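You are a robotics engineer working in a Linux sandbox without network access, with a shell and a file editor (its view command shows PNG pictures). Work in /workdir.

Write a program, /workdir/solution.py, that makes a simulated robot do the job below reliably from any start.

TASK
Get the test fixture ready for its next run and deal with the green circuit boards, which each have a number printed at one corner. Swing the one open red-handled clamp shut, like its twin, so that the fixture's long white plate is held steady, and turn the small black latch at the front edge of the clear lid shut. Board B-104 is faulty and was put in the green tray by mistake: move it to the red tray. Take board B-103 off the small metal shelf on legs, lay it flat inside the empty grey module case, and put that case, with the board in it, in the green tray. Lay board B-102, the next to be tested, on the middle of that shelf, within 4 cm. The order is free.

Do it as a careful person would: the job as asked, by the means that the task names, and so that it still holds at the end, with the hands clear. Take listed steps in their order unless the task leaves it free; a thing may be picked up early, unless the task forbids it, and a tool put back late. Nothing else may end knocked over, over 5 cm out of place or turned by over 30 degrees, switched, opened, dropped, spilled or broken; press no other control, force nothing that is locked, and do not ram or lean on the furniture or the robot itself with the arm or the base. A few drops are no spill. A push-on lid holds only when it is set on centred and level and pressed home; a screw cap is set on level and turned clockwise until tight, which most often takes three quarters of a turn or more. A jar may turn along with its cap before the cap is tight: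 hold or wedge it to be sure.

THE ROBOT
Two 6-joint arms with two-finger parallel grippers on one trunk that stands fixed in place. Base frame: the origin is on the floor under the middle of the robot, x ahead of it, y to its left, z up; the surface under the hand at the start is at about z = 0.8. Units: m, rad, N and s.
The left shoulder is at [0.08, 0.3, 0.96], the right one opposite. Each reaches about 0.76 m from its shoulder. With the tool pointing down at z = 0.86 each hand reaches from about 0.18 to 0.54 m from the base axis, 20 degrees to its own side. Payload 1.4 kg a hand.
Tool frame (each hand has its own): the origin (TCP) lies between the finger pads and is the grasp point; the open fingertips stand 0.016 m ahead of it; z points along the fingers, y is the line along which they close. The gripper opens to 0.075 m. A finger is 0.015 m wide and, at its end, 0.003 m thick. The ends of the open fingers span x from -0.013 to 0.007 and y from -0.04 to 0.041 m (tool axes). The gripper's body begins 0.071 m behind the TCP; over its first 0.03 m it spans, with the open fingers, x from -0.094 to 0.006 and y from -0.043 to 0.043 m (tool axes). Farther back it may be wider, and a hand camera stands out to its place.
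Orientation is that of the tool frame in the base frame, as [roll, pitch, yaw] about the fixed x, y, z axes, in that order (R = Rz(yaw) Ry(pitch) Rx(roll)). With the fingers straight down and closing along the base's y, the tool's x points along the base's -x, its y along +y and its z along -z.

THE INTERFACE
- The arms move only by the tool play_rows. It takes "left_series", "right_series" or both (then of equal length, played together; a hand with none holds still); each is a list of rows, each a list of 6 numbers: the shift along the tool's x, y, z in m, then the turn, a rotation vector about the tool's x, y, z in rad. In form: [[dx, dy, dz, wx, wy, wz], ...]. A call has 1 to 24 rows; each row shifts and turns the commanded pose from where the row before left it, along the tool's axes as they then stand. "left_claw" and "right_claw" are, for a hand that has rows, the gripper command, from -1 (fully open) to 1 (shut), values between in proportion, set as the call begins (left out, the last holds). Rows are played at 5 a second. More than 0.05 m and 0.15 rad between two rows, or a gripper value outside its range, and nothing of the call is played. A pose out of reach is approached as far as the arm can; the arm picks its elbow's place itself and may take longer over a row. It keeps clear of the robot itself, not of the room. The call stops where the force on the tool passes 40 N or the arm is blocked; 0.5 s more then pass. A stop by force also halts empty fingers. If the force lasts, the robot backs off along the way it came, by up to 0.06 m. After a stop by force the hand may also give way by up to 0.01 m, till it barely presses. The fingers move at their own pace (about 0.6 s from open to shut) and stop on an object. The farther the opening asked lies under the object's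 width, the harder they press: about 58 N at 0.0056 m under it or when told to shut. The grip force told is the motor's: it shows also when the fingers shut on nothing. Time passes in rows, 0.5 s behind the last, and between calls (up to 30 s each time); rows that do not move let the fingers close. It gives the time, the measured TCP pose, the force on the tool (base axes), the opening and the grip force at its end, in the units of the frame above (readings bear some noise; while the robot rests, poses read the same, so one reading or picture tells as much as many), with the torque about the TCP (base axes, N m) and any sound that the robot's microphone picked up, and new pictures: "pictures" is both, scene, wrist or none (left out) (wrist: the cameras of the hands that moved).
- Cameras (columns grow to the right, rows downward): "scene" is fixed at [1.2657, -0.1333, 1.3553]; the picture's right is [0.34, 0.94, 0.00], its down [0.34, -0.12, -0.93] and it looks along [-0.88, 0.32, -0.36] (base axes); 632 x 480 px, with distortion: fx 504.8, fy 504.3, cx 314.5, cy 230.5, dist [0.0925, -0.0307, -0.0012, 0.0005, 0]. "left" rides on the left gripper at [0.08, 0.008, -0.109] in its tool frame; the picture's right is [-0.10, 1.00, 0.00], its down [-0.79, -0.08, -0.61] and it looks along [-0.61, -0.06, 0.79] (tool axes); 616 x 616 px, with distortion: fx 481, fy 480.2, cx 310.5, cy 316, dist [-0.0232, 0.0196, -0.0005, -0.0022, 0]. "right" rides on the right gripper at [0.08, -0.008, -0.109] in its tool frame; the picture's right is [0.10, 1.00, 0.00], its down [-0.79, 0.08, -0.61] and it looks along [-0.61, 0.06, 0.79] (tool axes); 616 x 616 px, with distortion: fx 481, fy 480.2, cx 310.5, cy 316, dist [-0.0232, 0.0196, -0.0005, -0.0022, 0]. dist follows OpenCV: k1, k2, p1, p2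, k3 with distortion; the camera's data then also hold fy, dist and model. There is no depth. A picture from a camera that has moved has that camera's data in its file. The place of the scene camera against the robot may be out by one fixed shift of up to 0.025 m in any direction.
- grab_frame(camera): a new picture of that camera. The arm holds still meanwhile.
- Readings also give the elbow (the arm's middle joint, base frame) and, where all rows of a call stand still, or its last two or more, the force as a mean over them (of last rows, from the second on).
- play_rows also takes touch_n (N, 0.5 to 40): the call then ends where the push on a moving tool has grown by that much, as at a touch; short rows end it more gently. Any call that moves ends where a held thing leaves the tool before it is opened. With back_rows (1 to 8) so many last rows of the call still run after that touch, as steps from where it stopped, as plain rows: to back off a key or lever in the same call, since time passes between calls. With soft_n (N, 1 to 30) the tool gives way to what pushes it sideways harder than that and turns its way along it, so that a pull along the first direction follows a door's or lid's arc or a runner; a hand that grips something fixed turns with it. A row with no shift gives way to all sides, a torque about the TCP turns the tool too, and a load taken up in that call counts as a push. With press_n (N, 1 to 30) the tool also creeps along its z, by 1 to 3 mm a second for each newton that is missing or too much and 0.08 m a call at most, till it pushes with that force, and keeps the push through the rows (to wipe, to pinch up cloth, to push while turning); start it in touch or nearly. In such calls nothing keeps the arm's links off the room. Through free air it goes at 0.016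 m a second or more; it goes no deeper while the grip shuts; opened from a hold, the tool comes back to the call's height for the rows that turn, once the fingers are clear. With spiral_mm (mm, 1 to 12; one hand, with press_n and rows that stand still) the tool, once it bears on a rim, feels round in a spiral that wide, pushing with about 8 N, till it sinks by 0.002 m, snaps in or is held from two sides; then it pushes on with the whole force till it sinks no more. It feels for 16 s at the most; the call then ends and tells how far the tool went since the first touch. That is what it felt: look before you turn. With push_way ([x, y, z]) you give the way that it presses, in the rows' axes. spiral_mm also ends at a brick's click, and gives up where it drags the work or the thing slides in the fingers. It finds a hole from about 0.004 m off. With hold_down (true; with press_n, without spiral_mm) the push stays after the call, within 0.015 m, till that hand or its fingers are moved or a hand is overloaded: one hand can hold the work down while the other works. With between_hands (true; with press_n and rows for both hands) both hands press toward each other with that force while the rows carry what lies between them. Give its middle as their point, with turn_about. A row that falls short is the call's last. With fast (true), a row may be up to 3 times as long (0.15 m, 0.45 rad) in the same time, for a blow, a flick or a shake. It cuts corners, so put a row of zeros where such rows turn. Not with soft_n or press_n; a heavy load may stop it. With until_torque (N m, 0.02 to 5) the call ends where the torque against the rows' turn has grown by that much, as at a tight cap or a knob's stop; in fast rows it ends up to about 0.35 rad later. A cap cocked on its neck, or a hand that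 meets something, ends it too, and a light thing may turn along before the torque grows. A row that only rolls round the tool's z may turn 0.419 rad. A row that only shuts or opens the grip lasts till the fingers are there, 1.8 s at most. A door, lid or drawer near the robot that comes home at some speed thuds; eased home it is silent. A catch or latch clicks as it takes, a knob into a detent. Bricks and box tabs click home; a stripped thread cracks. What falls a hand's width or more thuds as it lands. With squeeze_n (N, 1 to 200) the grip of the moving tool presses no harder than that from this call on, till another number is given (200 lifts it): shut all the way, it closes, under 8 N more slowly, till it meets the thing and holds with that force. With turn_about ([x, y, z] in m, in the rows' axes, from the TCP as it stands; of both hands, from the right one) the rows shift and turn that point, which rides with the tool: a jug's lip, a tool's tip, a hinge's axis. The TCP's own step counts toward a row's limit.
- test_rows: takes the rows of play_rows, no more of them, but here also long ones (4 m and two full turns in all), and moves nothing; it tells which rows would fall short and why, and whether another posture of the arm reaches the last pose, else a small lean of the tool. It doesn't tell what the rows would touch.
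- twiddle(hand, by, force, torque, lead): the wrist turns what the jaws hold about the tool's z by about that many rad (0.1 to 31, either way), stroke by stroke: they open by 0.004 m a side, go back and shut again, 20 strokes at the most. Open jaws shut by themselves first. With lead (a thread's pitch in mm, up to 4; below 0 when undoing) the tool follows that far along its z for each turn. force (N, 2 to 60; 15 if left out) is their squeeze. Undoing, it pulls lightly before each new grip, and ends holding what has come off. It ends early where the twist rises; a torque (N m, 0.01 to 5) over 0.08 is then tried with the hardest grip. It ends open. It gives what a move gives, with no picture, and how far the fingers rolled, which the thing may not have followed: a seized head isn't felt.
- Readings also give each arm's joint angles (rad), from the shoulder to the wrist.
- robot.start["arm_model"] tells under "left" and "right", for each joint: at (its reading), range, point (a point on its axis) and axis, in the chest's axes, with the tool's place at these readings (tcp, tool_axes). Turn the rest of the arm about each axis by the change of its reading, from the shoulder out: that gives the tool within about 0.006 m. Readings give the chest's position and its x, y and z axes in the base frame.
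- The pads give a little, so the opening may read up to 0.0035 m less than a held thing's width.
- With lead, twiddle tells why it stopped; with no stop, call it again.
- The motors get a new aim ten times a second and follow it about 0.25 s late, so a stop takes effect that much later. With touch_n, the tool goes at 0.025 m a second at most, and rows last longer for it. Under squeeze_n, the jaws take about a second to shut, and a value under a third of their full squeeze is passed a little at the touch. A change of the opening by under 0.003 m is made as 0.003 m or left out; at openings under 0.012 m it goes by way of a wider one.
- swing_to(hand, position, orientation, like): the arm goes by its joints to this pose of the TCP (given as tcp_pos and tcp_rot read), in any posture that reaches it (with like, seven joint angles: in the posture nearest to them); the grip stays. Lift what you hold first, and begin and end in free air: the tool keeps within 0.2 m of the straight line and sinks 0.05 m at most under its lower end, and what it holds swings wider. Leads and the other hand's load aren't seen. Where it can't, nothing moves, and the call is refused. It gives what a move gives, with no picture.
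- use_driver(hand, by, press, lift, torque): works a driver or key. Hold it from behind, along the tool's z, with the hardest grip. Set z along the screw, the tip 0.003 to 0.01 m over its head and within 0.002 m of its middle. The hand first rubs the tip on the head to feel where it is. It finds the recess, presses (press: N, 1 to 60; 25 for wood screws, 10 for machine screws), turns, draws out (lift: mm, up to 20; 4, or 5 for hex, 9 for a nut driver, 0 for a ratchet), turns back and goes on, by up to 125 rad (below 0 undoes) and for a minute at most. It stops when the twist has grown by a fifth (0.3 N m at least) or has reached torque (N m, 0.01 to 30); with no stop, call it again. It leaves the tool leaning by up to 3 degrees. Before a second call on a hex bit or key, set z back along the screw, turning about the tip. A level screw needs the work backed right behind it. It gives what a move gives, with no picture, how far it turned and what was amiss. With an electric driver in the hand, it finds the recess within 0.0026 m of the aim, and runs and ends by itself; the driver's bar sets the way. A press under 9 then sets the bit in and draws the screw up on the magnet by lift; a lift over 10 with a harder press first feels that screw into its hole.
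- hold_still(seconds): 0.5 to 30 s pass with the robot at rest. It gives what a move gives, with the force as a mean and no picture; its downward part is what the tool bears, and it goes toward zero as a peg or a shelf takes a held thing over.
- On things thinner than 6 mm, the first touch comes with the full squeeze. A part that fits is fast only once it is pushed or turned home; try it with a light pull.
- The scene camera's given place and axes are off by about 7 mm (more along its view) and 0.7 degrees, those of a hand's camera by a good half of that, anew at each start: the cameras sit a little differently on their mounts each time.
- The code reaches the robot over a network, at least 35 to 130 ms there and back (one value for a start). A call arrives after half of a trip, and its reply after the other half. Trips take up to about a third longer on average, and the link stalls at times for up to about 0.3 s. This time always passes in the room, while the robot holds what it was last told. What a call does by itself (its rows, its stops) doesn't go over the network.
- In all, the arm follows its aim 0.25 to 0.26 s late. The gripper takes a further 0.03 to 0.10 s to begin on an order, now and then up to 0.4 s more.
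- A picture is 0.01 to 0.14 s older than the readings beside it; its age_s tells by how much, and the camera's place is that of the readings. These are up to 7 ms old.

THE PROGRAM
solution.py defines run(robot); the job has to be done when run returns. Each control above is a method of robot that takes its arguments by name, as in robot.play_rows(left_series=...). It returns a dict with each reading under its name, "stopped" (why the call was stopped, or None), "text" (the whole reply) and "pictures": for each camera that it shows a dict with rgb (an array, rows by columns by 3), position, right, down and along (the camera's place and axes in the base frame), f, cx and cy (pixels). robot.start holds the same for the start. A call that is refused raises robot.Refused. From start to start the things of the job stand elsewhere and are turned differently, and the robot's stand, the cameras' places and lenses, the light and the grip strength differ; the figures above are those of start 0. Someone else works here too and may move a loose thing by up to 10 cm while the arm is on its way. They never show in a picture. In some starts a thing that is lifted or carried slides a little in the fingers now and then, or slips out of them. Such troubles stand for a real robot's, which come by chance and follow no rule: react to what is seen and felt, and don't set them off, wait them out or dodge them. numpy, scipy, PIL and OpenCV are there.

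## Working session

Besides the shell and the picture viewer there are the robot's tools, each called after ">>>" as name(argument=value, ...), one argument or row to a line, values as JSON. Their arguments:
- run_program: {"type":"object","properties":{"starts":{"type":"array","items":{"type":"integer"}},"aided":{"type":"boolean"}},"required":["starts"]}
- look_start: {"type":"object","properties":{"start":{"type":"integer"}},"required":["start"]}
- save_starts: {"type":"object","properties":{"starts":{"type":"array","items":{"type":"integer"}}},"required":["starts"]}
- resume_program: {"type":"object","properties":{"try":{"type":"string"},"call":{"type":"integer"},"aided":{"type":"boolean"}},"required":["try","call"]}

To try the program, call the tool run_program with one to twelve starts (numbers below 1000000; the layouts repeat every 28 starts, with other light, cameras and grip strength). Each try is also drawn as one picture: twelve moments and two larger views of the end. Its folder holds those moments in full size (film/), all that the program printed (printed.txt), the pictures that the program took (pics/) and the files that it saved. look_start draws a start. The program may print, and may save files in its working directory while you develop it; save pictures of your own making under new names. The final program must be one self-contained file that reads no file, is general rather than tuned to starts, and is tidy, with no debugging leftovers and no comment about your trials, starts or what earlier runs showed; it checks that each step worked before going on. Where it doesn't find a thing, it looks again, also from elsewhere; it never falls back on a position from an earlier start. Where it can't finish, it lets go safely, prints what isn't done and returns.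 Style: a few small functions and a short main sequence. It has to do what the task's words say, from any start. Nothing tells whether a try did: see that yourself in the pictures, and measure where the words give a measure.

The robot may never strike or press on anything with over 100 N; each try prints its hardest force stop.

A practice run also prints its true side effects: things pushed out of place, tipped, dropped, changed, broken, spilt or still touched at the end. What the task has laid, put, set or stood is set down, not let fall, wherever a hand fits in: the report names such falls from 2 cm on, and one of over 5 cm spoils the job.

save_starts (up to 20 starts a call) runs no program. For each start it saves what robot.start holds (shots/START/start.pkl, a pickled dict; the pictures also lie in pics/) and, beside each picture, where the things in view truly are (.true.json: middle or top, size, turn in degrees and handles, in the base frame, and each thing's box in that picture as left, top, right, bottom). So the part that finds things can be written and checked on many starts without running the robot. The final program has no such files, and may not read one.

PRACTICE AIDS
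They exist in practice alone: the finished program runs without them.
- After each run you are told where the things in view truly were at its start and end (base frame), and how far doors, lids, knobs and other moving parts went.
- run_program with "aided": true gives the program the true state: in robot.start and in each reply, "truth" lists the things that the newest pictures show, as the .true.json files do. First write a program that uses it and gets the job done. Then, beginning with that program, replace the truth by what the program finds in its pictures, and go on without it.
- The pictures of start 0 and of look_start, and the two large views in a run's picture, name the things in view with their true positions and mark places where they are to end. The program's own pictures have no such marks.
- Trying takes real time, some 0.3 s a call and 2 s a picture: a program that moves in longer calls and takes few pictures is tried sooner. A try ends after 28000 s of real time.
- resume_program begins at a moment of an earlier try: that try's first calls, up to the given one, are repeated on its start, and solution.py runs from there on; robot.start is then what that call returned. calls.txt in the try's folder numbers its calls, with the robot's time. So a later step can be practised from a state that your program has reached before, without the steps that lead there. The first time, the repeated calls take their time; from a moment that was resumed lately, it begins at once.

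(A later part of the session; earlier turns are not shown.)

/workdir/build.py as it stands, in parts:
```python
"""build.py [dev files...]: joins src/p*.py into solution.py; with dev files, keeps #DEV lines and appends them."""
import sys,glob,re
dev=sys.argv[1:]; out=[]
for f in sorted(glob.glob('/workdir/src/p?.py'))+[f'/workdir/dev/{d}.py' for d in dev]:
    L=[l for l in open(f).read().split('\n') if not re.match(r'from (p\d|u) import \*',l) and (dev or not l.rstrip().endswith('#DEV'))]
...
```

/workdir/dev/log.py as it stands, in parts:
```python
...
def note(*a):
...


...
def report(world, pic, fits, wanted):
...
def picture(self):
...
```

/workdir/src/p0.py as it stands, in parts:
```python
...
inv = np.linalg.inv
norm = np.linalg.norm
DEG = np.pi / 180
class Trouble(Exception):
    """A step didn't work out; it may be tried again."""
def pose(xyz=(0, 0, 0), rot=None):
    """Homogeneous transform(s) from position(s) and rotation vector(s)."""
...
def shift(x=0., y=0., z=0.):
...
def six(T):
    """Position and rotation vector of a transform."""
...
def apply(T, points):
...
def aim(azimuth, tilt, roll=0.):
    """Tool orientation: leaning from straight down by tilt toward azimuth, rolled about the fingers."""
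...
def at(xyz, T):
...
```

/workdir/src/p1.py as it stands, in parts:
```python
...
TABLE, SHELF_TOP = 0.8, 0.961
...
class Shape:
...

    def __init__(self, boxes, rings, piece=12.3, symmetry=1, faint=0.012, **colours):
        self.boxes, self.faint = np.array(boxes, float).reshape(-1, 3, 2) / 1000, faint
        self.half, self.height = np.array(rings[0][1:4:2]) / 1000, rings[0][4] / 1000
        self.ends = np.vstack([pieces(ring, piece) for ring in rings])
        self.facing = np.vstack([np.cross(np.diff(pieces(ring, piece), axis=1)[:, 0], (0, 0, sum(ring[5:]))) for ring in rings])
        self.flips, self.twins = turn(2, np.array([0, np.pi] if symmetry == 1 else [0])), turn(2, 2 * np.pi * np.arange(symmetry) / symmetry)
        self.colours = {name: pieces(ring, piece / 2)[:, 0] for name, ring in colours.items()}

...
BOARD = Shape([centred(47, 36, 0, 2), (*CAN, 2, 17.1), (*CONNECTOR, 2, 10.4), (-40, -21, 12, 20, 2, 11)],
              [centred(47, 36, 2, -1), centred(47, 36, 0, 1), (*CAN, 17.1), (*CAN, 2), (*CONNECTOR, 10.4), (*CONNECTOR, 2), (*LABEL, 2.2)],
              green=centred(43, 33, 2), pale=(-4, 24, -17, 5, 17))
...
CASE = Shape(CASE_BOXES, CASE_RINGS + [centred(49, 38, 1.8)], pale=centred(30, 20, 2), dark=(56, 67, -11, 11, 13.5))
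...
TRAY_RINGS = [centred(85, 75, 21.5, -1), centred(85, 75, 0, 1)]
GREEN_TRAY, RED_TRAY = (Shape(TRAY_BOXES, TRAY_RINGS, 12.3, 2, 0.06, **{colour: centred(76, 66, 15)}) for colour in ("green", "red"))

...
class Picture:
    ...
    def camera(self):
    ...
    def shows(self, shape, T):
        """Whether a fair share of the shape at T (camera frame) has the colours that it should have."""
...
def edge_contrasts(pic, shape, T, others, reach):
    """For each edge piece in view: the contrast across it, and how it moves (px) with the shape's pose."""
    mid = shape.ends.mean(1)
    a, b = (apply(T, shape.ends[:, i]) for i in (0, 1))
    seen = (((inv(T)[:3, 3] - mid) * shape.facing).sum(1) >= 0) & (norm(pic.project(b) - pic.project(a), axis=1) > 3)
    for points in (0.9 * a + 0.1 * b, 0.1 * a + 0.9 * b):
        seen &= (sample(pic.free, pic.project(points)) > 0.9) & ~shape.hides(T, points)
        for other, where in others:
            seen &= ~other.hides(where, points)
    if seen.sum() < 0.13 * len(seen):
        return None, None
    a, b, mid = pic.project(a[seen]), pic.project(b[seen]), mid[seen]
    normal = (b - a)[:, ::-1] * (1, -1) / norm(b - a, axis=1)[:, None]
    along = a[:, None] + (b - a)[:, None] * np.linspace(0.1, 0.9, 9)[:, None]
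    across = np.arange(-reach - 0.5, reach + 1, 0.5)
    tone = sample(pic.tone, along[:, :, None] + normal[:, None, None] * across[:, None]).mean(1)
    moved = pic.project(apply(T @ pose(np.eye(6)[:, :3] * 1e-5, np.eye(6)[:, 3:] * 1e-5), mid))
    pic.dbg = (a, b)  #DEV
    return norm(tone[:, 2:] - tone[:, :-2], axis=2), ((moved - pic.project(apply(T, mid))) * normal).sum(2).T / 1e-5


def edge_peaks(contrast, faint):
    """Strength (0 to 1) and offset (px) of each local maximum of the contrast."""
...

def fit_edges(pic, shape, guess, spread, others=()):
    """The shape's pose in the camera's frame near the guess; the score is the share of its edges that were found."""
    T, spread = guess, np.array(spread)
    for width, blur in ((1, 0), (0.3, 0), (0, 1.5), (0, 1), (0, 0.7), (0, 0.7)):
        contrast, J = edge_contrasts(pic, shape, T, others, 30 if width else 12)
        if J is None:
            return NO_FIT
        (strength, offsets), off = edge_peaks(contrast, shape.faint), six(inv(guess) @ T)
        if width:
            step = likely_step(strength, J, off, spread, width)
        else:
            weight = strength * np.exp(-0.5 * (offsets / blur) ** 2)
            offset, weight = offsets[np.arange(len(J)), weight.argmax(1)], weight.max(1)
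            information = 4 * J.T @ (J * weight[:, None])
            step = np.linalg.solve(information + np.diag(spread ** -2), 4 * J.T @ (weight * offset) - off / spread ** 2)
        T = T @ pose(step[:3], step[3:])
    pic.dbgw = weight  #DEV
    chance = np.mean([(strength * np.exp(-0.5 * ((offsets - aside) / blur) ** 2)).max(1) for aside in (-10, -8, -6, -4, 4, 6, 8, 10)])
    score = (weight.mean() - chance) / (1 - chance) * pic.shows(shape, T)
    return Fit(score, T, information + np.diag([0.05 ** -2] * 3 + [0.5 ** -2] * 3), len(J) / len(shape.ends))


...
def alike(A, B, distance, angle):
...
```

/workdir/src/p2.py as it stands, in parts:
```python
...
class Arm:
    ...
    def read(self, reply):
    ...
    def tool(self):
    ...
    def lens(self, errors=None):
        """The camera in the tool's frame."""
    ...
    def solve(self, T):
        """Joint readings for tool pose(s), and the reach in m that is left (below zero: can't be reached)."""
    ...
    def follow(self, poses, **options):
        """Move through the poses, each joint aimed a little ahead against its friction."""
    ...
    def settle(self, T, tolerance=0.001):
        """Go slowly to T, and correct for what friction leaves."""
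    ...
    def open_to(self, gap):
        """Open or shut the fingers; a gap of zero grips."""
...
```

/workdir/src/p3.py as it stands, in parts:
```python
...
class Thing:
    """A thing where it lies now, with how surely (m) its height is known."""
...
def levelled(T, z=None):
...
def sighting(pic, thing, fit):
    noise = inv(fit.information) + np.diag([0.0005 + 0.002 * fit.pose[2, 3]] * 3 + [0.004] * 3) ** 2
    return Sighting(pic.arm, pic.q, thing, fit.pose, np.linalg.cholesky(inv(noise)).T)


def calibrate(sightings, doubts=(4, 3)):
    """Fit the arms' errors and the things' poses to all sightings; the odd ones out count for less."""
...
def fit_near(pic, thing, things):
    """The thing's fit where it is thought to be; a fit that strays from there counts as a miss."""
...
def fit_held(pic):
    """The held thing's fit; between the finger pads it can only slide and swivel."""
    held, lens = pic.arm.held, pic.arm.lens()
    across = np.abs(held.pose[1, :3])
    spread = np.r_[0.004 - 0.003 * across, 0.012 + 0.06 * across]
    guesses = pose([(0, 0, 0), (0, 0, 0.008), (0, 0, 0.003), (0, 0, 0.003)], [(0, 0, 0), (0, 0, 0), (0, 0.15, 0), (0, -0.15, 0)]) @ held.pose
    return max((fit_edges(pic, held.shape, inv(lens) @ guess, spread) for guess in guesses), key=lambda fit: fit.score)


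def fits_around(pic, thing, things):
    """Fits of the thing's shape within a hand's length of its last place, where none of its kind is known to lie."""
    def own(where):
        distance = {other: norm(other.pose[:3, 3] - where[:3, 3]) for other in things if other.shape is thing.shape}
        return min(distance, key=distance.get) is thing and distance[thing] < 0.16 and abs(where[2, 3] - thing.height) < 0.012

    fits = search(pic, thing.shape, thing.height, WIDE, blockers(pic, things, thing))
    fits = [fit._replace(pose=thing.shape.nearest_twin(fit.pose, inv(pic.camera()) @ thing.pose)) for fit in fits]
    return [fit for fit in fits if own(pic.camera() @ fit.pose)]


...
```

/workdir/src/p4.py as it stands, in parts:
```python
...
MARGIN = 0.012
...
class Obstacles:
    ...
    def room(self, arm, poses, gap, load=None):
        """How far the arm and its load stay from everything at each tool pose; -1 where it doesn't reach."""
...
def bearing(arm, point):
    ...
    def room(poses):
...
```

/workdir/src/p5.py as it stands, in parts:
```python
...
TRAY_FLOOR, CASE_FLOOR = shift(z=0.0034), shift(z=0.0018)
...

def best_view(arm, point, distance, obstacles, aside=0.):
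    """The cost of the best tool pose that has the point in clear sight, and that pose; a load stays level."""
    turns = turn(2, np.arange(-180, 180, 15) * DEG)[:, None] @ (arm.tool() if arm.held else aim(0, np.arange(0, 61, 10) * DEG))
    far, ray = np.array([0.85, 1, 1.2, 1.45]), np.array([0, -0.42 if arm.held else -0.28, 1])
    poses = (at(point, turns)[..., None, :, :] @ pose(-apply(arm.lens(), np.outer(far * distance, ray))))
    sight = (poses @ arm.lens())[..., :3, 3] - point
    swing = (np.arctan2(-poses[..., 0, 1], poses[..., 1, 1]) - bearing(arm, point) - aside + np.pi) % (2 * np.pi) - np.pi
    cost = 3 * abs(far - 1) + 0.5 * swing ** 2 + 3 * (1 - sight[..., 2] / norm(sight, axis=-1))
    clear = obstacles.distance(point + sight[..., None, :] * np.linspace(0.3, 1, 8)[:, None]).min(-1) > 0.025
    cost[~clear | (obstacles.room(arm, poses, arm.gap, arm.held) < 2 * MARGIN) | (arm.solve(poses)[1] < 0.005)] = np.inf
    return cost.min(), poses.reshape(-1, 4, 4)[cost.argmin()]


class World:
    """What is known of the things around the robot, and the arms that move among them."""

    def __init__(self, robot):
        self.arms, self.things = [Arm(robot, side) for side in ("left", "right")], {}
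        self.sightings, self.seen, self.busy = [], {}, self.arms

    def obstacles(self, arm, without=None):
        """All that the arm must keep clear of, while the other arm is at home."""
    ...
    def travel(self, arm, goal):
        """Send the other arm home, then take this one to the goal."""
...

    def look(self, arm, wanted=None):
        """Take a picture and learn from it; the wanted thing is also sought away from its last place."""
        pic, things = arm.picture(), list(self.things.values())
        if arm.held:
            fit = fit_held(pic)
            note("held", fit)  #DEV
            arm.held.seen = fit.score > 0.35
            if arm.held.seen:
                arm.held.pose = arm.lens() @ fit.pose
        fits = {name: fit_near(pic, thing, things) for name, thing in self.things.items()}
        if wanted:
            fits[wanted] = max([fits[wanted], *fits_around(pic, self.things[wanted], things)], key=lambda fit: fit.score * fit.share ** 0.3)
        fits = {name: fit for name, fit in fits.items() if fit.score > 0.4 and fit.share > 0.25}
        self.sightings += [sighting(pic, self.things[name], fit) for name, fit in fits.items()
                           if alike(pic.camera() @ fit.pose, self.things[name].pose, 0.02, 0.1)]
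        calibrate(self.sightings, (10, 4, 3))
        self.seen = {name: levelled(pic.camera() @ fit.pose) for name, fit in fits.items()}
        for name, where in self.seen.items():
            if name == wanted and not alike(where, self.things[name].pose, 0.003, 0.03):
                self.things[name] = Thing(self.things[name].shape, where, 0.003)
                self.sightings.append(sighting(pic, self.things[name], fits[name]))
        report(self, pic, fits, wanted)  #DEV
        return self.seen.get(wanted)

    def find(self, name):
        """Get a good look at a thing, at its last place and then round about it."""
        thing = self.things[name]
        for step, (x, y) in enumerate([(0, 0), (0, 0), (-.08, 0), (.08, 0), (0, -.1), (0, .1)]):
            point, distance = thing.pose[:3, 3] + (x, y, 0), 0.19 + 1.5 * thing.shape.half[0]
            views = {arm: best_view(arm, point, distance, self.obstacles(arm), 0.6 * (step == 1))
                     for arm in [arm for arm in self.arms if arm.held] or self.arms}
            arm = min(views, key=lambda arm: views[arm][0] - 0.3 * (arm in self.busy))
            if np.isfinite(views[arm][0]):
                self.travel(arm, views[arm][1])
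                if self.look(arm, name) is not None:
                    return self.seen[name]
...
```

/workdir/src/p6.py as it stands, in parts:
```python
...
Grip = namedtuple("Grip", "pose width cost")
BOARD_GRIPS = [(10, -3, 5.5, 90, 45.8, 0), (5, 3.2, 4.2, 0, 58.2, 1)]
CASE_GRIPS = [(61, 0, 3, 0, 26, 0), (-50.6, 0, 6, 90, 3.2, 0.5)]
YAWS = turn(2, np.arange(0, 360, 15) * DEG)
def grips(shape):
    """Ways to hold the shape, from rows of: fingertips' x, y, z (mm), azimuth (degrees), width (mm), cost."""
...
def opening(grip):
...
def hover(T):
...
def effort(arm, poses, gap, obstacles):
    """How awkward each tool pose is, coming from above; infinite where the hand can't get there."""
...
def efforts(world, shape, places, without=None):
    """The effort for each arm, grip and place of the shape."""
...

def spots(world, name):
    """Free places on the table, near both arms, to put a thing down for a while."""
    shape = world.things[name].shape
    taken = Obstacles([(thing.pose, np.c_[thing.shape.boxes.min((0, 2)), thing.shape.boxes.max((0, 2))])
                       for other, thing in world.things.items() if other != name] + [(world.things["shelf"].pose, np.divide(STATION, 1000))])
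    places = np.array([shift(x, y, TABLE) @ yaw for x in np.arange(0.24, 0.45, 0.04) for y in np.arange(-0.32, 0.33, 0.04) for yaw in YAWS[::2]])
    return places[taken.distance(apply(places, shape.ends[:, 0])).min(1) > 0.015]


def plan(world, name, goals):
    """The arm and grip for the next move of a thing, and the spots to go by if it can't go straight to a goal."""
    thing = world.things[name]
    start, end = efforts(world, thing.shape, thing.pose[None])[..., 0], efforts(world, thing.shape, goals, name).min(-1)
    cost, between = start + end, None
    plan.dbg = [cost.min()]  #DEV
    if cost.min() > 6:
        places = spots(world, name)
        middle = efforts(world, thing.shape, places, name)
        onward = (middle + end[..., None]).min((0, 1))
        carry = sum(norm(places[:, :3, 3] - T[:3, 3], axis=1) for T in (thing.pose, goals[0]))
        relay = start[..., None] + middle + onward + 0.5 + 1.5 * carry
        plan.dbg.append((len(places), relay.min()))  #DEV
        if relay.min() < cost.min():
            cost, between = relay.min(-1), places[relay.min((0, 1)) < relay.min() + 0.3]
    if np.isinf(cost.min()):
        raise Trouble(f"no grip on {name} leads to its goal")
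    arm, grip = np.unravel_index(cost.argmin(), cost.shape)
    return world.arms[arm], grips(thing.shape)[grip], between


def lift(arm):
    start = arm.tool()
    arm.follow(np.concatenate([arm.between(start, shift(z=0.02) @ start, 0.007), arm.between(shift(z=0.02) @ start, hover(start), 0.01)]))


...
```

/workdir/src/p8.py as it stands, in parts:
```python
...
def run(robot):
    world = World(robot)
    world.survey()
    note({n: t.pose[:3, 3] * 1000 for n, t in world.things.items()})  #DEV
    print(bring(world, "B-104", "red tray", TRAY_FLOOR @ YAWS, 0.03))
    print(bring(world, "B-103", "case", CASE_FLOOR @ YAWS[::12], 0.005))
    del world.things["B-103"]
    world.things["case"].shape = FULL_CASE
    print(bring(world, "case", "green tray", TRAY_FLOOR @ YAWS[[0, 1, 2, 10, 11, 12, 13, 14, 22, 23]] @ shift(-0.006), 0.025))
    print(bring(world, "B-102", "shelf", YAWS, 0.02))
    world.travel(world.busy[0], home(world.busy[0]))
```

```bash
cd /workdir; python3 - <<'EOF'
p='/workdir/src/p1.py'; s=open(p).read()
s=s.replace("piece=12.3, symmetry=1, faint=0.012, **colours):","piece=12.3, symmetry=1, rough=False, **colours):")
s=s.replace("self.boxes, self.faint = np.array(boxes, float).reshape(-1, 3, 2) / 1000, faint","self.boxes, self.rough = np.array(boxes, float).reshape(-1, 3, 2) / 1000, rough")
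s=s.replace("TRAY_RINGS, 12.3, 2, 0.06, **","TRAY_RINGS, 12.3, 2, True, **")
s=s.replace("edge_peaks(contrast, shape.faint)","edge_peaks(contrast, 0.06 if shape.rough else 0.012)")
s=s.replace("if seen.sum() < 0.13 * len(seen):","if seen.mean() < (0.13 if shape.rough else 0.2):")
s=s.replace("def fit_edges(pic, shape, guess, spread, others=()):","def fit_edges(pic, shape, guess, spread, others=(), colours=True):").replace("/ (1 - chance) * pic.shows(shape, T)","/ (1 - chance) * (not colours or pic.shows(shape, T))")
open(p,'w').write(s)
p='/workdir/src/p3.py'; s=open(p).read()
s=s.replace("inv(lens) @ guess, spread) for","inv(lens) @ guess, spread, colours=False) for")
s=s.replace("return [fit for fit in fits if own(","return [fit for fit in fits if fit.share > 0.3 and own(")
open(p,'w').write(s)
p='/workdir/src/p5.py'; s=open(p).read()
a=s.index('def best_view'); b=s.index('class World')
s=s[:a]+'''def best_view(arm, point, distance, obstacles, aside=0.):
    """The cost of the best tool pose that has the point in clear sight, and that pose."""
    swing, tilt, far = (grid.ravel() for grid in np.meshgrid(np.arange(-90, 91, 15) * DEG, np.arange(0, 61, 10) * DEG, (0.85, 1, 1.2, 1.45)))
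    poses = at(point, aim(bearing(arm, point) + swing, tilt)) @ pose(-apply(arm.lens(), np.outer(far * distance, (0, -0.28, 1))))
    sight = (poses @ arm.lens())[:, :3, 3] - point
    cost = 3 * abs(far - 1) + 0.5 * (swing - aside) ** 2 + 2 * tilt ** 2
    clear = obstacles.distance(point + sight[:, None] * np.linspace(0.3, 1, 8)[:, None]).min(1) > 0.025
    cost[~clear | (obstacles.room(arm, poses, arm.gap) < 2 * MARGIN) | (arm.solve(poses)[1] < 0.005)] = np.inf
    return cost.min(), poses[cost.argmin()]


'''+s[b:]
a=s.index('    def look(')
s=s[:a]+'''    def look(self, arm, wanted=None):
        """Take a picture and learn from it; returns the pose of the wanted thing, which is also sought around its last place."""
        pic, things = arm.picture(), list(self.things.values())
        if arm.held:
            fit = fit_held(pic)
            note("held", fit, *([] if fit.pose is None else [(arm.lens() @ fit.pose - arm.held.pose)[:3, 3] * 1000]))  #DEV
            arm.held.seen = fit.score > 0.35
            arm.held.pose = arm.lens() @ fit.pose if arm.held.seen else arm.held.pose
        fits = {name: fit_near(pic, thing, things) for name, thing in self.things.items()}
        if wanted:
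            fits[wanted] = max([fits[wanted], *fits_around(pic, self.things[wanted], things)], key=lambda fit: fit.score * fit.share ** 0.3)
        fits = {name: fit for name, fit in fits.items() if fit.score > 0.4 and (fit.share > 0.3 or name == wanted)}
        self.sightings += [sighting(pic, self.things[name], fit) for name, fit in fits.items()
                           if alike(pic.camera() @ fit.pose, self.things[name].pose, 0.02, 0.1)]
        calibrate(self.sightings, (10, 4, 3))
        self.seen = {name: levelled(pic.camera() @ fit.pose, TABLE if self.things[name].shape.rough else None) for name, fit in fits.items()}
        if wanted in fits and not alike(self.seen[wanted], self.things[wanted].pose, 0.004, 0.04):
            self.things[wanted] = Thing(self.things[wanted].shape, self.seen[wanted], 0.003)
            self.sightings.append(sighting(pic, self.things[wanted], fits[wanted]))
        report(self, pic, fits, wanted)  #DEV
        return self.seen.get(wanted)

    def find(self, name):
        """Get a good look at a thing, at its last place and then round about it."""
        thing = self.things[name]
        for x, y, aside in (0, 0, 0), (0, 0, 0.7), (-.08, 0, 0), (.08, 0, 0), (0, -.1, -0.4), (0, .1, 0.4):
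            point, distance = thing.pose[:3, 3] + (x, y, 0), 0.19 + 1.7 * thing.shape.half[0]
            views = {arm: best_view(arm, point, distance, self.obstacles(arm), aside) for arm in self.arms}
            arm = min(views, key=lambda arm: views[arm][0] - 0.3 * (arm in self.busy))
            if np.isfinite(views[arm][0]):
                self.travel(arm, views[arm][1])
                if self.look(arm, name) is not None:
                    return
        raise Trouble(f"{name} was not found")
'''
open(p,'w').write(s)
p='/workdir/src/p3.py'; s=open(p).read()
s=s.replace("np.diag([0.0005 + 0.002 * fit.pose[2, 3]] * 3 + [0.004] * 3) ** 2","np.diag([0.0005 + 0.002 * fit.pose[2, 3]] * 3 + [0.004] * 3) ** 2 * (25 if thing.shape.rough else 1)")
open(p,'w').write(s)
p='/workdir/src/p6.py'; s=open(p).read()
s=s.replace("BOARD_GRIPS = [(10, -3, 5.5, 90, 45.8, 0), (5, 3.2, 4.2, 0, 58.2, 1)]","BOARD_GRIPS = [(10, -3, 4, 90, 45.8, 0), (5, 3.2, 4, 0, 58.2, 1)]")
s=s.replace('''def spots(world, name):
    """Free places on the table, near both arms, to put a thing down for a while."""
    shape = world.things[name].shape
''','''def spots(world, name, shape):
    """Free places on the table, near both arms, to put a thing down for a while."""
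''').replace("places = spots(world, name)","places = spots(world, name, thing.shape)")
a=s.index('def lift(')
s=s[:a]+'''class Load:
    """A thing in the hand: its pose in the tool's frame, and whether the last picture showed it there."""

    def __init__(self, name, shape, where, grip):
        self.name, self.shape, self.pose, self.grip, self.seen = name, shape, where, grip, True


def lift(arm):
    start = arm.tool()
    arm.follow(np.concatenate([arm.between(start, shift(z=0.02) @ start, 0.007), arm.between(shift(z=0.02) @ start, hover(start), 0.01)]))


def pick(world, arm, name, grip):
    """Take a thing up, from where a last look shows it."""
    arm.open_to(opening(grip))
    world.travel(arm, hover(world.things[name].pose @ grip.pose))
    where = world.look(arm, name)
    if where is None or not alike(hover(where @ grip.pose), arm.tool(), 0.02, 0.2):
        raise Trouble("it is no longer where it was")
    arm.settle(shift(z=0.02) @ where @ grip.pose, 0.002)
    arm.settle(where @ grip.pose, 0.0015)
    arm.open_to(0)
    note("gripped", arm.gap * 1000, grip.width * 1000)  #DEV
    if not -0.0045 < arm.gap - grip.width < 0.002:
        arm.open_to(opening(grip))
        lift(arm)
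        raise Trouble("the grip missed")
    arm.held = Load(name, world.things.pop(name).shape, inv(arm.tool()) @ where, grip)
    lift(arm)
    world.look(arm)


def easiest(world, arm, goals):
    """The index of the goal for the held thing that the hand gets to best."""
    poses = goals @ inv(arm.held.pose)
    cost = effort(arm, poses, opening(arm.held.grip), world.obstacles(arm))
    if np.isinf(cost.min()):
        raise Trouble("the goal is out of reach with this grip")
    return (cost + 0.1 * norm(arm.solve(poses)[0] - arm.q, axis=1)).argmin()


def release(world, arm, z=None):
    held, arm.held = arm.held, None
    world.things[held.name] = Thing(held.shape, levelled(arm.tool() @ held.pose, z), 0.003)
    arm.open_to(opening(held.grip))
    lift(arm)
    world.look(arm, held.name)


def place(world, arm, support, places):
    """Set the held thing down at one of the places, which are given in its support's frame (None: the base frame)."""
    def target(height=0.):
        return shift(z=height) @ frame @ goal @ inv(arm.held.pose)

    frame = world.things[support].pose if support else np.eye(4)
    goal = places[easiest(world, arm, frame @ places)]
    world.travel(arm, hover(target()))
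    loose = support if support != "shelf" else None
    if world.look(arm, loose) is None and loose:
        raise Trouble(f"the {support} is no longer where it was")
    frame = world.seen.get(loose, frame)
    if not alike(hover(target()), arm.tool(), 0.02, 0.2):
        goal = places[easiest(world, arm, frame @ places)]
        world.travel(arm, hover(target()))
    arm.settle(target(0.02), 0.002)
    for _ in range(3 if support == "case" else 0):
        frame = frame if world.look(arm, support) is None else world.seen[support]
        if alike(at(np.r_[target()[:2, 3], arm.tool()[2, 3]], target()), arm.tool(), 0.0008, 0.015):
            break
        arm.settle(target(0.018), 0.0007)
    arm.settle(target(-0.001), 0.0025)
    world.look(arm, loose)  #DEV
    release(world, arm)


def let_go(world, name):
    """After a trouble: set down what is still held, or note that it fell."""
    for arm in world.arms:
        if arm.held:
            world.look(arm)
            if arm.held.seen:
                place(world, arm, None, spots(world, name, arm.held.shape))
            else:
                release(world, arm, TABLE)


def bring(world, name, support, places, tolerance):
    """Bring a thing to one of the places in its support's frame (None: the base frame), unless it is there."""
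    for _ in range(7):
        try:
            for wanted in (support, name):
                if wanted and wanted not in world.seen:
                    world.find(wanted)
            goals = world.things[support].pose @ places if support else places
            off = six(inv(goals) @ world.things[name].pose)
            if ((norm(off[:, :2], axis=1) < tolerance) & (abs(off[:, 2]) < 0.004) & (abs(off[:, 5]) < 0.2)).any():
                return True
            arm, grip, between = plan(world, name, goals)
            note("PLAN", name, arm.side, grip.width, np.arccos(-grip.pose[2, 2]) / DEG, between is not None, plan.dbg)  #DEV
            pick(world, arm, name, grip)
            place(world, arm, *((support, places) if between is None else (None, between)))
        except Trouble as trouble:
            print(f"{name}: {trouble}")
            let_go(world, name)
            world.seen = {}
    return False


def ready_case(world):
    """Move the empty case to where a board goes in well, if it doesn't lie so."""
    def ease(places):
        return efforts(world, BOARD, places @ CASE_FLOOR, "case", CASE).min((0, 1))

    now = efforts(world, BOARD, world.things["case"].pose @ CASE_FLOOR @ YAWS[::12]).min()
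    note("case ease", now)  #DEV
    if now < 1.35:
        return True
    places = spots(world, "case", CASE)
    ease = np.min([efforts(world, BOARD, places @ CASE_FLOOR @ flip, "case")[:, :len(grips(BOARD)) // 2] for flip in YAWS[::12]], (0, 1, 2))
    ease += 1.5 * norm(places[:, :3, 3] - world.things["case"].pose[:3, 3], axis=1)
    return bring(world, "case", None, places[ease < ease.min() + 0.15], 0.02)
'''
s=s.replace('''    def ease(places):
        return efforts(world, BOARD, places @ CASE_FLOOR, "case", CASE).min((0, 1))

''','')
open(p,'w').write(s)
p='/workdir/src/p8.py'; s=open(p).read()
s=s.replace('''    print(bring(world, "B-103"''','''    world.find("case")
    print(ready_case(world))
    print(bring(world, "B-103"''')
open(p,'w').write(s)
EOF
python3 build.py log
```

```text
1034 lines
```

>>> run_program(
  starts=[4,0],
  aided=true,
)

```text
start 4: the program ran to its end; ended at 381 s after 246 calls; force stops 0; side effects: none; picture: runs/007_start4/film.png
truly, at the start (base frame, m): console-side clamp lever middle [0.78, 0.391, 0.932], turned to 58.0 degrees (shut 0.0, open 58.0); lid latch middle [0.677, -0.066, 0.936], turned to 90.0 degrees (shut 0.0, open 90.0); circuit board middle [0.4, -0.03, 0.813], turned 90.0 degrees; red tray top [0.339, 0.386, 0.803], turned -81.0 degrees; circuit board middle [0.619, 0.189, 0.97], turned -99.0 degrees; grey module case middle [0.404, 0.174, 0.807], turned -89.0 degrees; green tray top [0.4, -0.03, 0.803], turned 90.0 degrees; circuit board middle [0.242, 0.151, 0.809], turned 51.0 degrees; pick-off shelf top [0.59, 0.226, 0.961], turned 90.0 degrees; reject tray middle [0.339, 0.386, 0.811], turned -81.0 degrees; grey case cover middle [0.55, -0.285, 0.806], turned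 94.0 degrees; electronics module middle [0.562, 0.385, 0.81], turned 93.0 degrees; module cover middle [0.57, 0.385, 0.818], turned 93.0 degrees; programming plug middle [0.5, 0.495, 0.847], turned 90.0 degrees; programming lead middle [0.622, 0.423, 0.813]; flash button middle [0.502, 0.548, 0.835], slid to -0.0 (shut 0.0, open 0.004)
truly, at the end (base frame, m): console-side clamp lever middle [0.78, 0.391, 0.932], turned to 58.0 degrees (shut 0.0, open 58.0); lid latch middle [0.677, -0.066, 0.936], turned to 90.0 degrees (shut 0.0, open 90.0); circuit board middle [0.399, 0.129, 0.811], turned -150.0 degrees; grey module case middle [0.409, 0.133, 0.807], turned -60.0 degrees; green tray top [0.4, -0.03, 0.803], turned 90.0 degrees; circuit board middle [0.588, 0.217, 0.97], turned 165.0 degrees; pick-off shelf top [0.59, 0.226, 0.961], turned 90.0 degrees; reject tray middle [0.339, 0.386, 0.811], turned -81.0 degrees; programming plug middle [0.5, 0.495, 0.847], turned 90.0 degrees; flash button middle [0.502, 0.548, 0.835], slid to -0.0 (shut 0.0, open 0.004); emergency stop button middle [0.51, 0.635, 0.886], slid to 0.0 (shut 0.0, open 0.008); module cover middle [0.57, 0.385, 0.818], turned 93.0 degrees; electronics module middle [0.562, 0.385, 0.81], turned 93.0 degrees; grey case cover middle [0.55, -0.285, 0.806], turned 94.0 degrees; board tray middle [0.57, -0.545, 0.811], turned 90.0 degrees; module cover middle [0.32, 0.8, 0.818], turned 90.0 degrees
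truly, parts that move: console-side clamp lever turns from 0 (shut) to 58 (open) degrees: 58 at the start, 58 to 58 on the way, 58 at the end; lid latch turns from 0 (shut) to 90 (open) degrees: 90 at the start, 90 to 90 on the way, 90 at the end; flash button slides from 0 (shut) to 4 (open) mm: -0 at the start, -0 to -0 on the way, -0 at the end; emergency stop button slides from 0 (shut) to 8 (open) mm: 0 at the start, 0 to 0 on the way, 0 at the end; console-side clamp arm turns from 0 (shut) to 90 (open) degrees: 88 at the start, 88 to 88 on the way, 88 at the end; reset button slides from 0 (shut) to 4 (open) mm: -0 at the start, -0 to -0 on the way, -0 at the end; sprung pressure fingers slides from 0 (shut) to 3 (open) mm: 1.4 at the start, 1.4 to 1.4 on the way, 1.4 at the end; acrylic fixture lid turns from 0 (shut) to 72 (open) degrees: -0 at the start, -0 to -0 on the way, -0 at the end
ase left 0.0032 10 False [np.float64(1.8822801140096928)]
[187] look#64 l case | 
case: it is no longer where it was
[189] look#65 l green tray | green tray 0.55/0.42[ -2.3 -10.2   0. ]-0.6
[191] look#66 l case | 
[193] look#67 l case | case 0.70/0.51[-1.1 -5.1 -0.1]-0.5
[193] PLAN case left 0.0032 10 False [np.float64(1.8823575660322374)]
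[195] look#68 l case | 
case: it is no longer where it was
[197] look#69 l green tray | green tray 0.55/0.41[-2.1 -9.3  0. ]-0.6
[199] look#70 l case | 
[201] look#71 l case | case 0.69/0.51[-1.4 -5.  -0.5]-0.6
[201] PLAN case left 0.0032 10 False [np.float64(1.878558800220514)]
[203] look#72 l case | 
case: it is no longer where it was
[205] look#73 l green tray | green tray 0.54/0.42[-1.8 -9.9  0. ]-0.6
[207] look#74 l case | 
[209] look#75 l case | case 0.71/0.52[-3.8 -6.5  0.9]-0.1
[209] PLAN case left 0.0032 10 False [np.float64(1.8845191261429663)]
[211] look#76 l case | 
case: it is no longer where it was
[213] look#77 l green tray | green tray 0.55/0.42[ -2.7 -10.2   0. ]-0.6
[215] look#78 l case | 
[217] look#79 l case | case 0.72/0.53[-3.5 -6.3  1.3]-0.1
[217] PLAN case left 0.0032 10 False [np.float64(1.8827997365865112)]
[219] look#80 l case | 
case: it is no longer where it was
False
[221] look#81 l shelf | shelf 0.70/0.62[ -1.8 -10.5   0.5]-0.4
[223] look#82 l B-102 | B-102 0.79/0.58[-2.8 -4.1  1.4]-0.4 | case 0.55/0.43[-3.6 -5.8  1.6]-0.4
[223] PLAN B-102 left 0.0582 30 False [np.float64(5.089709537594115)]
[226] look#83 l B-102 | B-102 0.68/0.57[-4.9 -4.7  1.1]-0.4
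[227] settle [ 0.5 -1.4  0.5] [0.1 0.  0.3]
[228] settle [ 1.3 -0.   0.5] [-0.2 -0.  -0.4]
[229] gripped 56.9 58.2
[231] held 0.72/0.33 [-1.2  0.9  0.7]
[231] look#84 l None | HELD tilt 0.5 [-5.2 -6.3  1.1]-1.3 tilt1
[234] held 0.60/0.33 [ 0.2 -0.  -0.2]
[234] look#85 l None | shelf 0.71/0.34[ -2.1 -10.5   0.3]-0.4 | HELD tilt 0.3 [ -0.5 -10.    0.4]-1.1
[235] settle [-1.6 -2.1 -2. ] [ 0.   0.7 -0.1]
[236] settle [ 0.7  1.2 -3.7] [-0.1  0.3 -0.1]
[237] settle [ 0.4  0.6 -1.2] [-0.1  0.   0.1]
[238] settle [ 0.1 -0.3  2.8] [ 0.3 -0.2  0.1]
[239] settle [-0.8 -1.8  3.3] [-0.2 -0.7  0.2]
[240] settle [-1.9 -0.8  2.6] [ 0.4 -0.3 -0.1]
[241] settle [-0.2  0.9  2.1] [-0.3  0.   0. ]
[242] held 0.59/0.33 [-0.2  0.  -0.2]
[242] look#86 l None | shelf 0.73/0.49[ -2.4 -11.    0.4]-0.6 | HELD tilt 0.9 [ -0.2 -11.1   1.1]-0.4
[245] look#87 l B-102 | shelf 0.67/0.46[ -1.2 -10.8   0.5]-0.5 | B-102 0.74/0.56[ -0.2 -10.7   0.6]-0.2
True
[246] real 264 sim 381

start 0: the program ran to its end; ended at 350 s after 230 calls; force stops 0; side effects: none; picture: runs/007_start0/film.png
truly, at the start (base frame, m): console-side clamp lever middle [0.78, 0.391, 0.932], turned to 58.0 degrees (shut 0.0, open 58.0); lid latch middle [0.677, -0.066, 0.936], turned to 90.0 degrees (shut 0.0, open 90.0); circuit board middle [0.4, -0.03, 0.813], turned 90.0 degrees; circuit board middle [0.605, 0.225, 0.97], turned -19.0 degrees; grey module case middle [0.417, 0.193, 0.807], turned -50.0 degrees; green tray top [0.4, -0.03, 0.803], turned 90.0 degrees; circuit board middle [0.279, 0.175, 0.809], turned 115.0 degrees; pick-off shelf top [0.59, 0.226, 0.961], turned 90.0 degrees; reject tray middle [0.321, 0.405, 0.811], turned 18.0 degrees; grey case cover middle [0.55, -0.285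, 0.806], turned 94.0 degrees; electronics module middle [0.562, 0.385, 0.81], turned 93.0 degrees; module cover middle [0.57, 0.385, 0.818], turned 93.0 degrees; programming plug middle [0.5, 0.495, 0.847], turned 90.0 degrees; programming lead middle [0.622, 0.423, 0.813]; flash button middle [0.502, 0.548, 0.835], slid to -0.0 (shut 0.0, open 0.004); pass tray middle [0.4, -0.03, 0.811], turned 90.0 degrees
truly, at the end (base frame, m): console-side clamp lever middle [0.78, 0.391, 0.932], turned to 58.0 degrees (shut 0.0, open 58.0); lid latch middle [0.677, -0.066, 0.936], turned to 90.0 degrees (shut 0.0, open 90.0); circuit board middle [0.32, 0.409, 0.813], turned 168.0 degrees; circuit board middle [0.396, 0.119, 0.811], turned -150.0 degrees; grey module case middle [0.405, 0.125, 0.807], turned -60.0 degrees; green tray top [0.4, -0.03, 0.803], turned 90.0 degrees; circuit board middle [0.589, 0.215, 0.97], turned 165.0 degrees; pick-off shelf top [0.59, 0.226, 0.961], turned 90.0 degrees; reject tray middle [0.321, 0.405, 0.811], turned 18.0 degrees; programming plug middle [0.5, 0.495, 0.847], turned 90.0 degrees; flash button middle [0.502, 0.548, 0.835], slid to -0.0 (shut 0.0, open 0.004); emergency stop button middle [0.51, 0.635, 0.886], slid to 0.0 (shut 0.0, open 0.008); grey case cover middle [0.55, -0.285, 0.806], turned 94.0 degrees; module cover middle [0.57, 0.385, 0.818], turned 93.0 degrees; board tray middle [0.57, -0.545, 0.811], turned 90.0 degrees; circuit board middle [0.617, -0.485, 0.813], turned 93.0 degrees
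truly, parts that move: console-side clamp lever turns from 0 (shut) to 58 (open) degrees: 58 at the start, 58 to 58 on the way, 58 at the end; lid latch turns from 0 (shut) to 90 (open) degrees: 90 at the start, 90 to 90 on the way, 90 at the end; flash button slides from 0 (shut) to 4 (open) mm: -0 at the start, -0 to -0 on the way, -0 at the end; emergency stop button slides from 0 (shut) to 8 (open) mm: 0 at the start, 0 to 0 on the way, 0 at the end; console-side clamp arm turns from 0 (shut) to 90 (open) degrees: 88 at the start, 88 to 88 on the way, 88 at the end; reset button slides from 0 (shut) to 4 (open) mm: -0 at the start, -0 to -0 on the way, -0 at the end; sprung pressure fingers slides from 0 (shut) to 3 (open) mm: 1.4 at the start, 1.4 to 1.4 on the way, 1.4 at the end; acrylic fixture lid turns from 0 (shut) to 72 (open) degrees: -0 at the start, -0 to -0 on the way, -0 at the end
4.8 -1.2 -2.2]-0.1 tilt1
[170] look#52 l case | 
[172] look#53 l green tray | green tray 0.60/0.41[ 6.4 -3.5  0. ]-0.2
[174] look#54 l case | 
[176] look#55 l case | case 0.87/0.50[3.1 0.8 0.1]0.3
[176] PLAN case left 0.0032 10 False [np.float64(1.9991142499056211)]
[178] look#56 l case | 
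case: it is no longer where it was
[180] look#57 l green tray | green tray 0.59/0.41[ 5.7 -4.   0. ]-0.2
[182] look#58 l case | 
[184] look#59 l case | 
[186] look#60 l case | B-102 0.83/0.37[3.5 1.  1. ]-0.5 | case 0.48/0.57[  4.2 -13.2  -9.3]-90.3
case: no grip on case leads to its goal
[188] look#61 l green tray | green tray 0.62/0.37[ 6.  -2.8  0. ]-0.2
[190] look#62 l case | case 0.43/0.62[  1.  -17.4 -10.8]-89.7
case: no grip on case leads to its goal
[192] look#63 l green tray | green tray 0.60/0.36[ 6.7 -2.3  0. ]-0.1
[194] look#64 l case | case 0.43/0.63[  0.8 -17.3 -10.7]-89.6
case: no grip on case leads to its goal
[196] look#65 l green tray | green tray 0.62/0.37[ 6.9 -2.5  0. ]-0.2
[198] look#66 l case | case 0.46/0.63[  0.8 -17.2 -11. ]-89.7
case: no grip on case leads to its goal
[200] look#67 l green tray | green tray 0.61/0.36[ 6.8 -2.8  0. ]-0.2
[202] look#68 l case | case 0.44/0.63[  0.7 -17.7 -11.3]-89.7
case: no grip on case leads to its goal
False
[204] look#69 l shelf | shelf 0.75/0.62[ 5.5 -2.1  0.4]-0.2
[206] look#70 l B-102 | B-102 0.77/0.59[4.5 1.2 0.3]-0.6
[206] PLAN B-102 left 0.0582 40 False [np.float64(4.095795188455764)]
[209] look#71 l B-102 | green tray 0.67/0.32[ 8.7 -8.1  0. ]-0.0 | B-102 0.64/0.56[4.4 1.1 0.9]-0.9
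[210] settle [-0.4 -0.4 -0.1] [ 0.4  0.  -0. ]
[211] settle [-1.  -2.2  1.2] [ 0.1 -0.1  0.6]
[212] settle [ 1.4 -0.1 -0.2] [-0.4 -0.2 -0.2]
[213] gripped 56.8 58.2
[215] held 0.64/0.33 [-1.9  2.5  1.4]
[215] look#72 l None | HELD tilt 1.3 [ 5.1 -0.5  0.5]-0.5 tilt1
[219] held 0.55/0.33 [ 0.3 -0.  -0.2]
[219] look#73 l None | shelf 0.76/0.33[ 4.9 -2.3  0.9]0.1 | HELD tilt 0.3 [ 7.7 -2.4  1.9]0.0
[220] settle [ 0.9 -0.9  2.5] [-0.   0.   0.2]
[221] settle [ 0.5  1.3 -6.6] [ 0.   0.4 -0.2]
[222] settle [ 0.   0.6 -4.5] [-0.   0.4 -0.2]
[223] settle [-0.2 -1.9  1.4] [ 0.1 -0.   0.3]
[224] settle [0.2 0.6 2.8] [-0.1 -0.4 -0. ]
[225] settle [0.7 0.6 2.3] [-0.1 -0.5 -0. ]
[226] held 0.49/0.33 [-0.2 -0.1  0.2]
[226] look#74 l None | shelf 0.76/0.45[ 4.3 -1.4  0.2]0.1 | HELD tilt 0.9 [ 7.6 -1.6  0.8]-0.2 tilt1
[229] look#75 l B-102 | shelf 0.66/0.46[ 4.7 -2.   0.2]0.0 | B-102 0.64/0.51[ 5.6 -1.2  0.6]0.1
True
[230] real 248 sim 350
```

```bash
cd /workdir; sed -n '4,75p' runs/007_start4/printed.txt | cut -c1-190 | grep -v "look#.*| $"; ./py dev/show.py 007_start4 64 66 67 68 63 62
```

```text
[47] PLAN B-104 left 0.0458 10 False [np.float64(1.4721274088515395)]
[50] look#22 l B-104 | B-104 0.64/0.54[-5.  -7.7  4.1]-0.3
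[51] settle [-1.6 -0.7 -0.7] [ 0.1 -0.  -0. ]
[52] settle [-1.4  0.8  1.8] [-0.   0.1  0.3]
[53] settle [-0.3  0.1  1.3] [-0.3  0.3 -0.1]
[54] gripped 44.9 45.8
[56] held 0.75/0.33 [-4.2 -1.2 -0.1]
[56] look#23 l None | HELD tilt 1.4 [-4.7 -8.2  5.5]0.2 tilt2
[59] held 0.65/0.32 [-1.4 -0.9  1.9]
[59] look#24 l red tray | red tray 0.68/0.26[-0.2 -6.8  0. ]-0.6 | HELD tilt 2.0 [ 2.8 -7.   0.9]-0.4 tilt1
[60] settle [-0.  -2.3  1.8] [-0.  -0.2  0.2]
[61] settle [-0.8  1.3 -1.1] [-0.1  0.1 -0.2]
[62] settle [ 1.7 -0.3  3.2] [ 0.1 -0.2  0.1]
[63] settle [ 1.3 -0.2  2.2] [ 0.1 -0.1  0.3]
[64] settle [2.1 0.5 2. ] [ 0.1 -0.3 -0.6]
[65] settle [2.1 1.6 2. ] [ 0.2 -0.4 -0. ]
[66] held 0.63/0.33 [ 0.3  0.2 -0.1]
[66] look#25 l red tray | HELD tilt 0.1 [ 1.7 -6.2 -0.5]-0.1 tilt1
[69] look#26 l B-104 | B-104 0.71/0.45[-0.4 -6.   1.7]0.2
[71] look#27 l red tray | red tray 0.62/0.41[ 0.6 -4.2  0. ]-0.8 | case 0.54/0.33[-3.5 -4.6  0.3]-0.4 | B-104 0.59/0.62[-1.6 -6.5  2.5]-0.4
True
[73] look#28 l case | case 0.65/0.72[-2.2 -6.4  1.7]-0.1
[73] case ease 0.665
True
[75] look#29 l B-103 | shelf 0.54/0.62[ -2.9 -10.6  -0.3]-0.5 | B-103 0.59/0.43[  0.2 -10.7   0.1]-0.0
[75] PLAN B-103 left 0.0458 40 False [np.float64(3.06852750554735)]
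[77] look#30 l B-103 | B-103 0.53/0.44[ -1.6 -12.5   1.9]-0.5
[78] settle [-0.2 -0.7  2.7] [-0.   0.2  0.3]
[79] settle [ 1.9  2.1 -4.2] [-0.2  0.2 -0.5]
[80] settle [ 0.6 -0.1 -4.7] [0.  0.4 0.1]
[81] settle [-0.9 -0.8 -1.7] [-0.1  0.3  0.2]
[82] settle [ 0.7 -1.5  1.9] [ 0.5 -0.4 -0.1]
[83] settle [0.1 0.2 0.6] [-0.1 -0.2 -0.2]
[84] gripped 45.2 45.8
[86] held 0.61/0.29 [-0.6  0.6 -1.4]
[86] look#31 l None | HELD tilt 0.6 [  0.6 -13.3   3.9]-1.7 tilt1
[89] held 0.63/0.29 [0.5 0.4 0.6]
[89] look#32 l case | HELD tilt 1.3 [ -3.4 -10.    1.6]-0.2 tilt2
B-103: the case is no longer where it was
[90] held 0.63/0.29 [-0.1 -0.   0.1]
[90] look#33 l None | HELD tilt 1.3 [ -3.4 -10.2   1.6]0.0 tilt2
[92] held 0.68/0.30 [ 2.6 -0.3  0.9]
[92] look#34 l None | HELD tilt 3.4 [-8.8 -7.4  3.8]-0.9 tilt4
[93] settle [2.3 0.5 1.8] [-0.3  0.3  0. ]
[94] settle [ 0.3  0.3 -0.4] [ 0.2 -0.2 -0.1]
[95] settle [-0.5 -2.3  5.5] [-0.1 -0.6 -0.1]
[96] settle [-0.4 -2.3  4.7] [-0.  -0.5  0.1]
[97] settle [-1.1 -1.8  3.8] [ 0.1 -0.8 -0.1]
[98] settle [-1.2 -2.1  3.9] [ 0.1 -0.9  0.3]
[99] held 0.63/0.29 [-1.9  1.5  3.3]
[99] look#35 l None | HELD tilt 1.4 [-11.  -11.3   1.2]-0.8 tilt1
[102] look#36 l B-103 | B-103 0.73/0.41[-7.2 -5.6  3.6]-1.2
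[104] look#37 l case | case 0.66/0.72[-2.7 -6.8  1.1]-0.3
[106] look#38 l B-103 | B-103 0.65/0.55[-6.6 -6.6  2.8]-0.9
[106] PLAN B-103 left 0.0458 20 False [np.float64(1.662082179132182)]
[108] look#39 l B-103 | B-103 0.79/0.53[-6.7 -6.6  3.3]-0.9
[109] settle [-2.4  1.2  0.5] [0.2 0.1 0.2]
[110] settle [ 0.2  0.4 -3.7] [ 0.2  0.4 -0.1]
[111] settle [ 1.1  0.  -2.7] [ 0.   0.2 -0.2]
[112] settle [ 0.3  0.8 -2.6] [ 0.2  0.2 -0.1]
[113] settle [ 1.5 -2.2  9.5] [-0.7 -0.6  0.1]
[114] settle [-1.5  0.   0.8] [ 0.2 -0.2  0.2]
[115] settle [-1.6  0.2  0.2] [ 0.4  0.  -0.3]
[116] settle [-0.9  0.2  1.1] [ 0.2 -0.1  0. ]
[117] gripped 44.9 45.8
[119] held 0.71/0.32 [-0.9 -0.3  0.5]
[119] look#40 l None | HELD tilt 2.1 [-6.8 -6.1  3.5]-0.2 tilt2
[121] held 0.75/0.33 [-2.2  1.6  3.5]
[121] look#41 l case | case 0.42/0.31[-4.3 -3.5  7.3]0.8 | HELD tilt 2.7 [ -0.4 -12.5  -1.7]-0.8 tilt2
[122] settle [-1.  -1.7  1.7] [ 0.1 -0.4  0.1]
[123] settle [-1.  -0.4 -0.7] [0.2 0.1 0. ]
[124] held 0.67/0.33 [-0.1  0.1  0.2]
```

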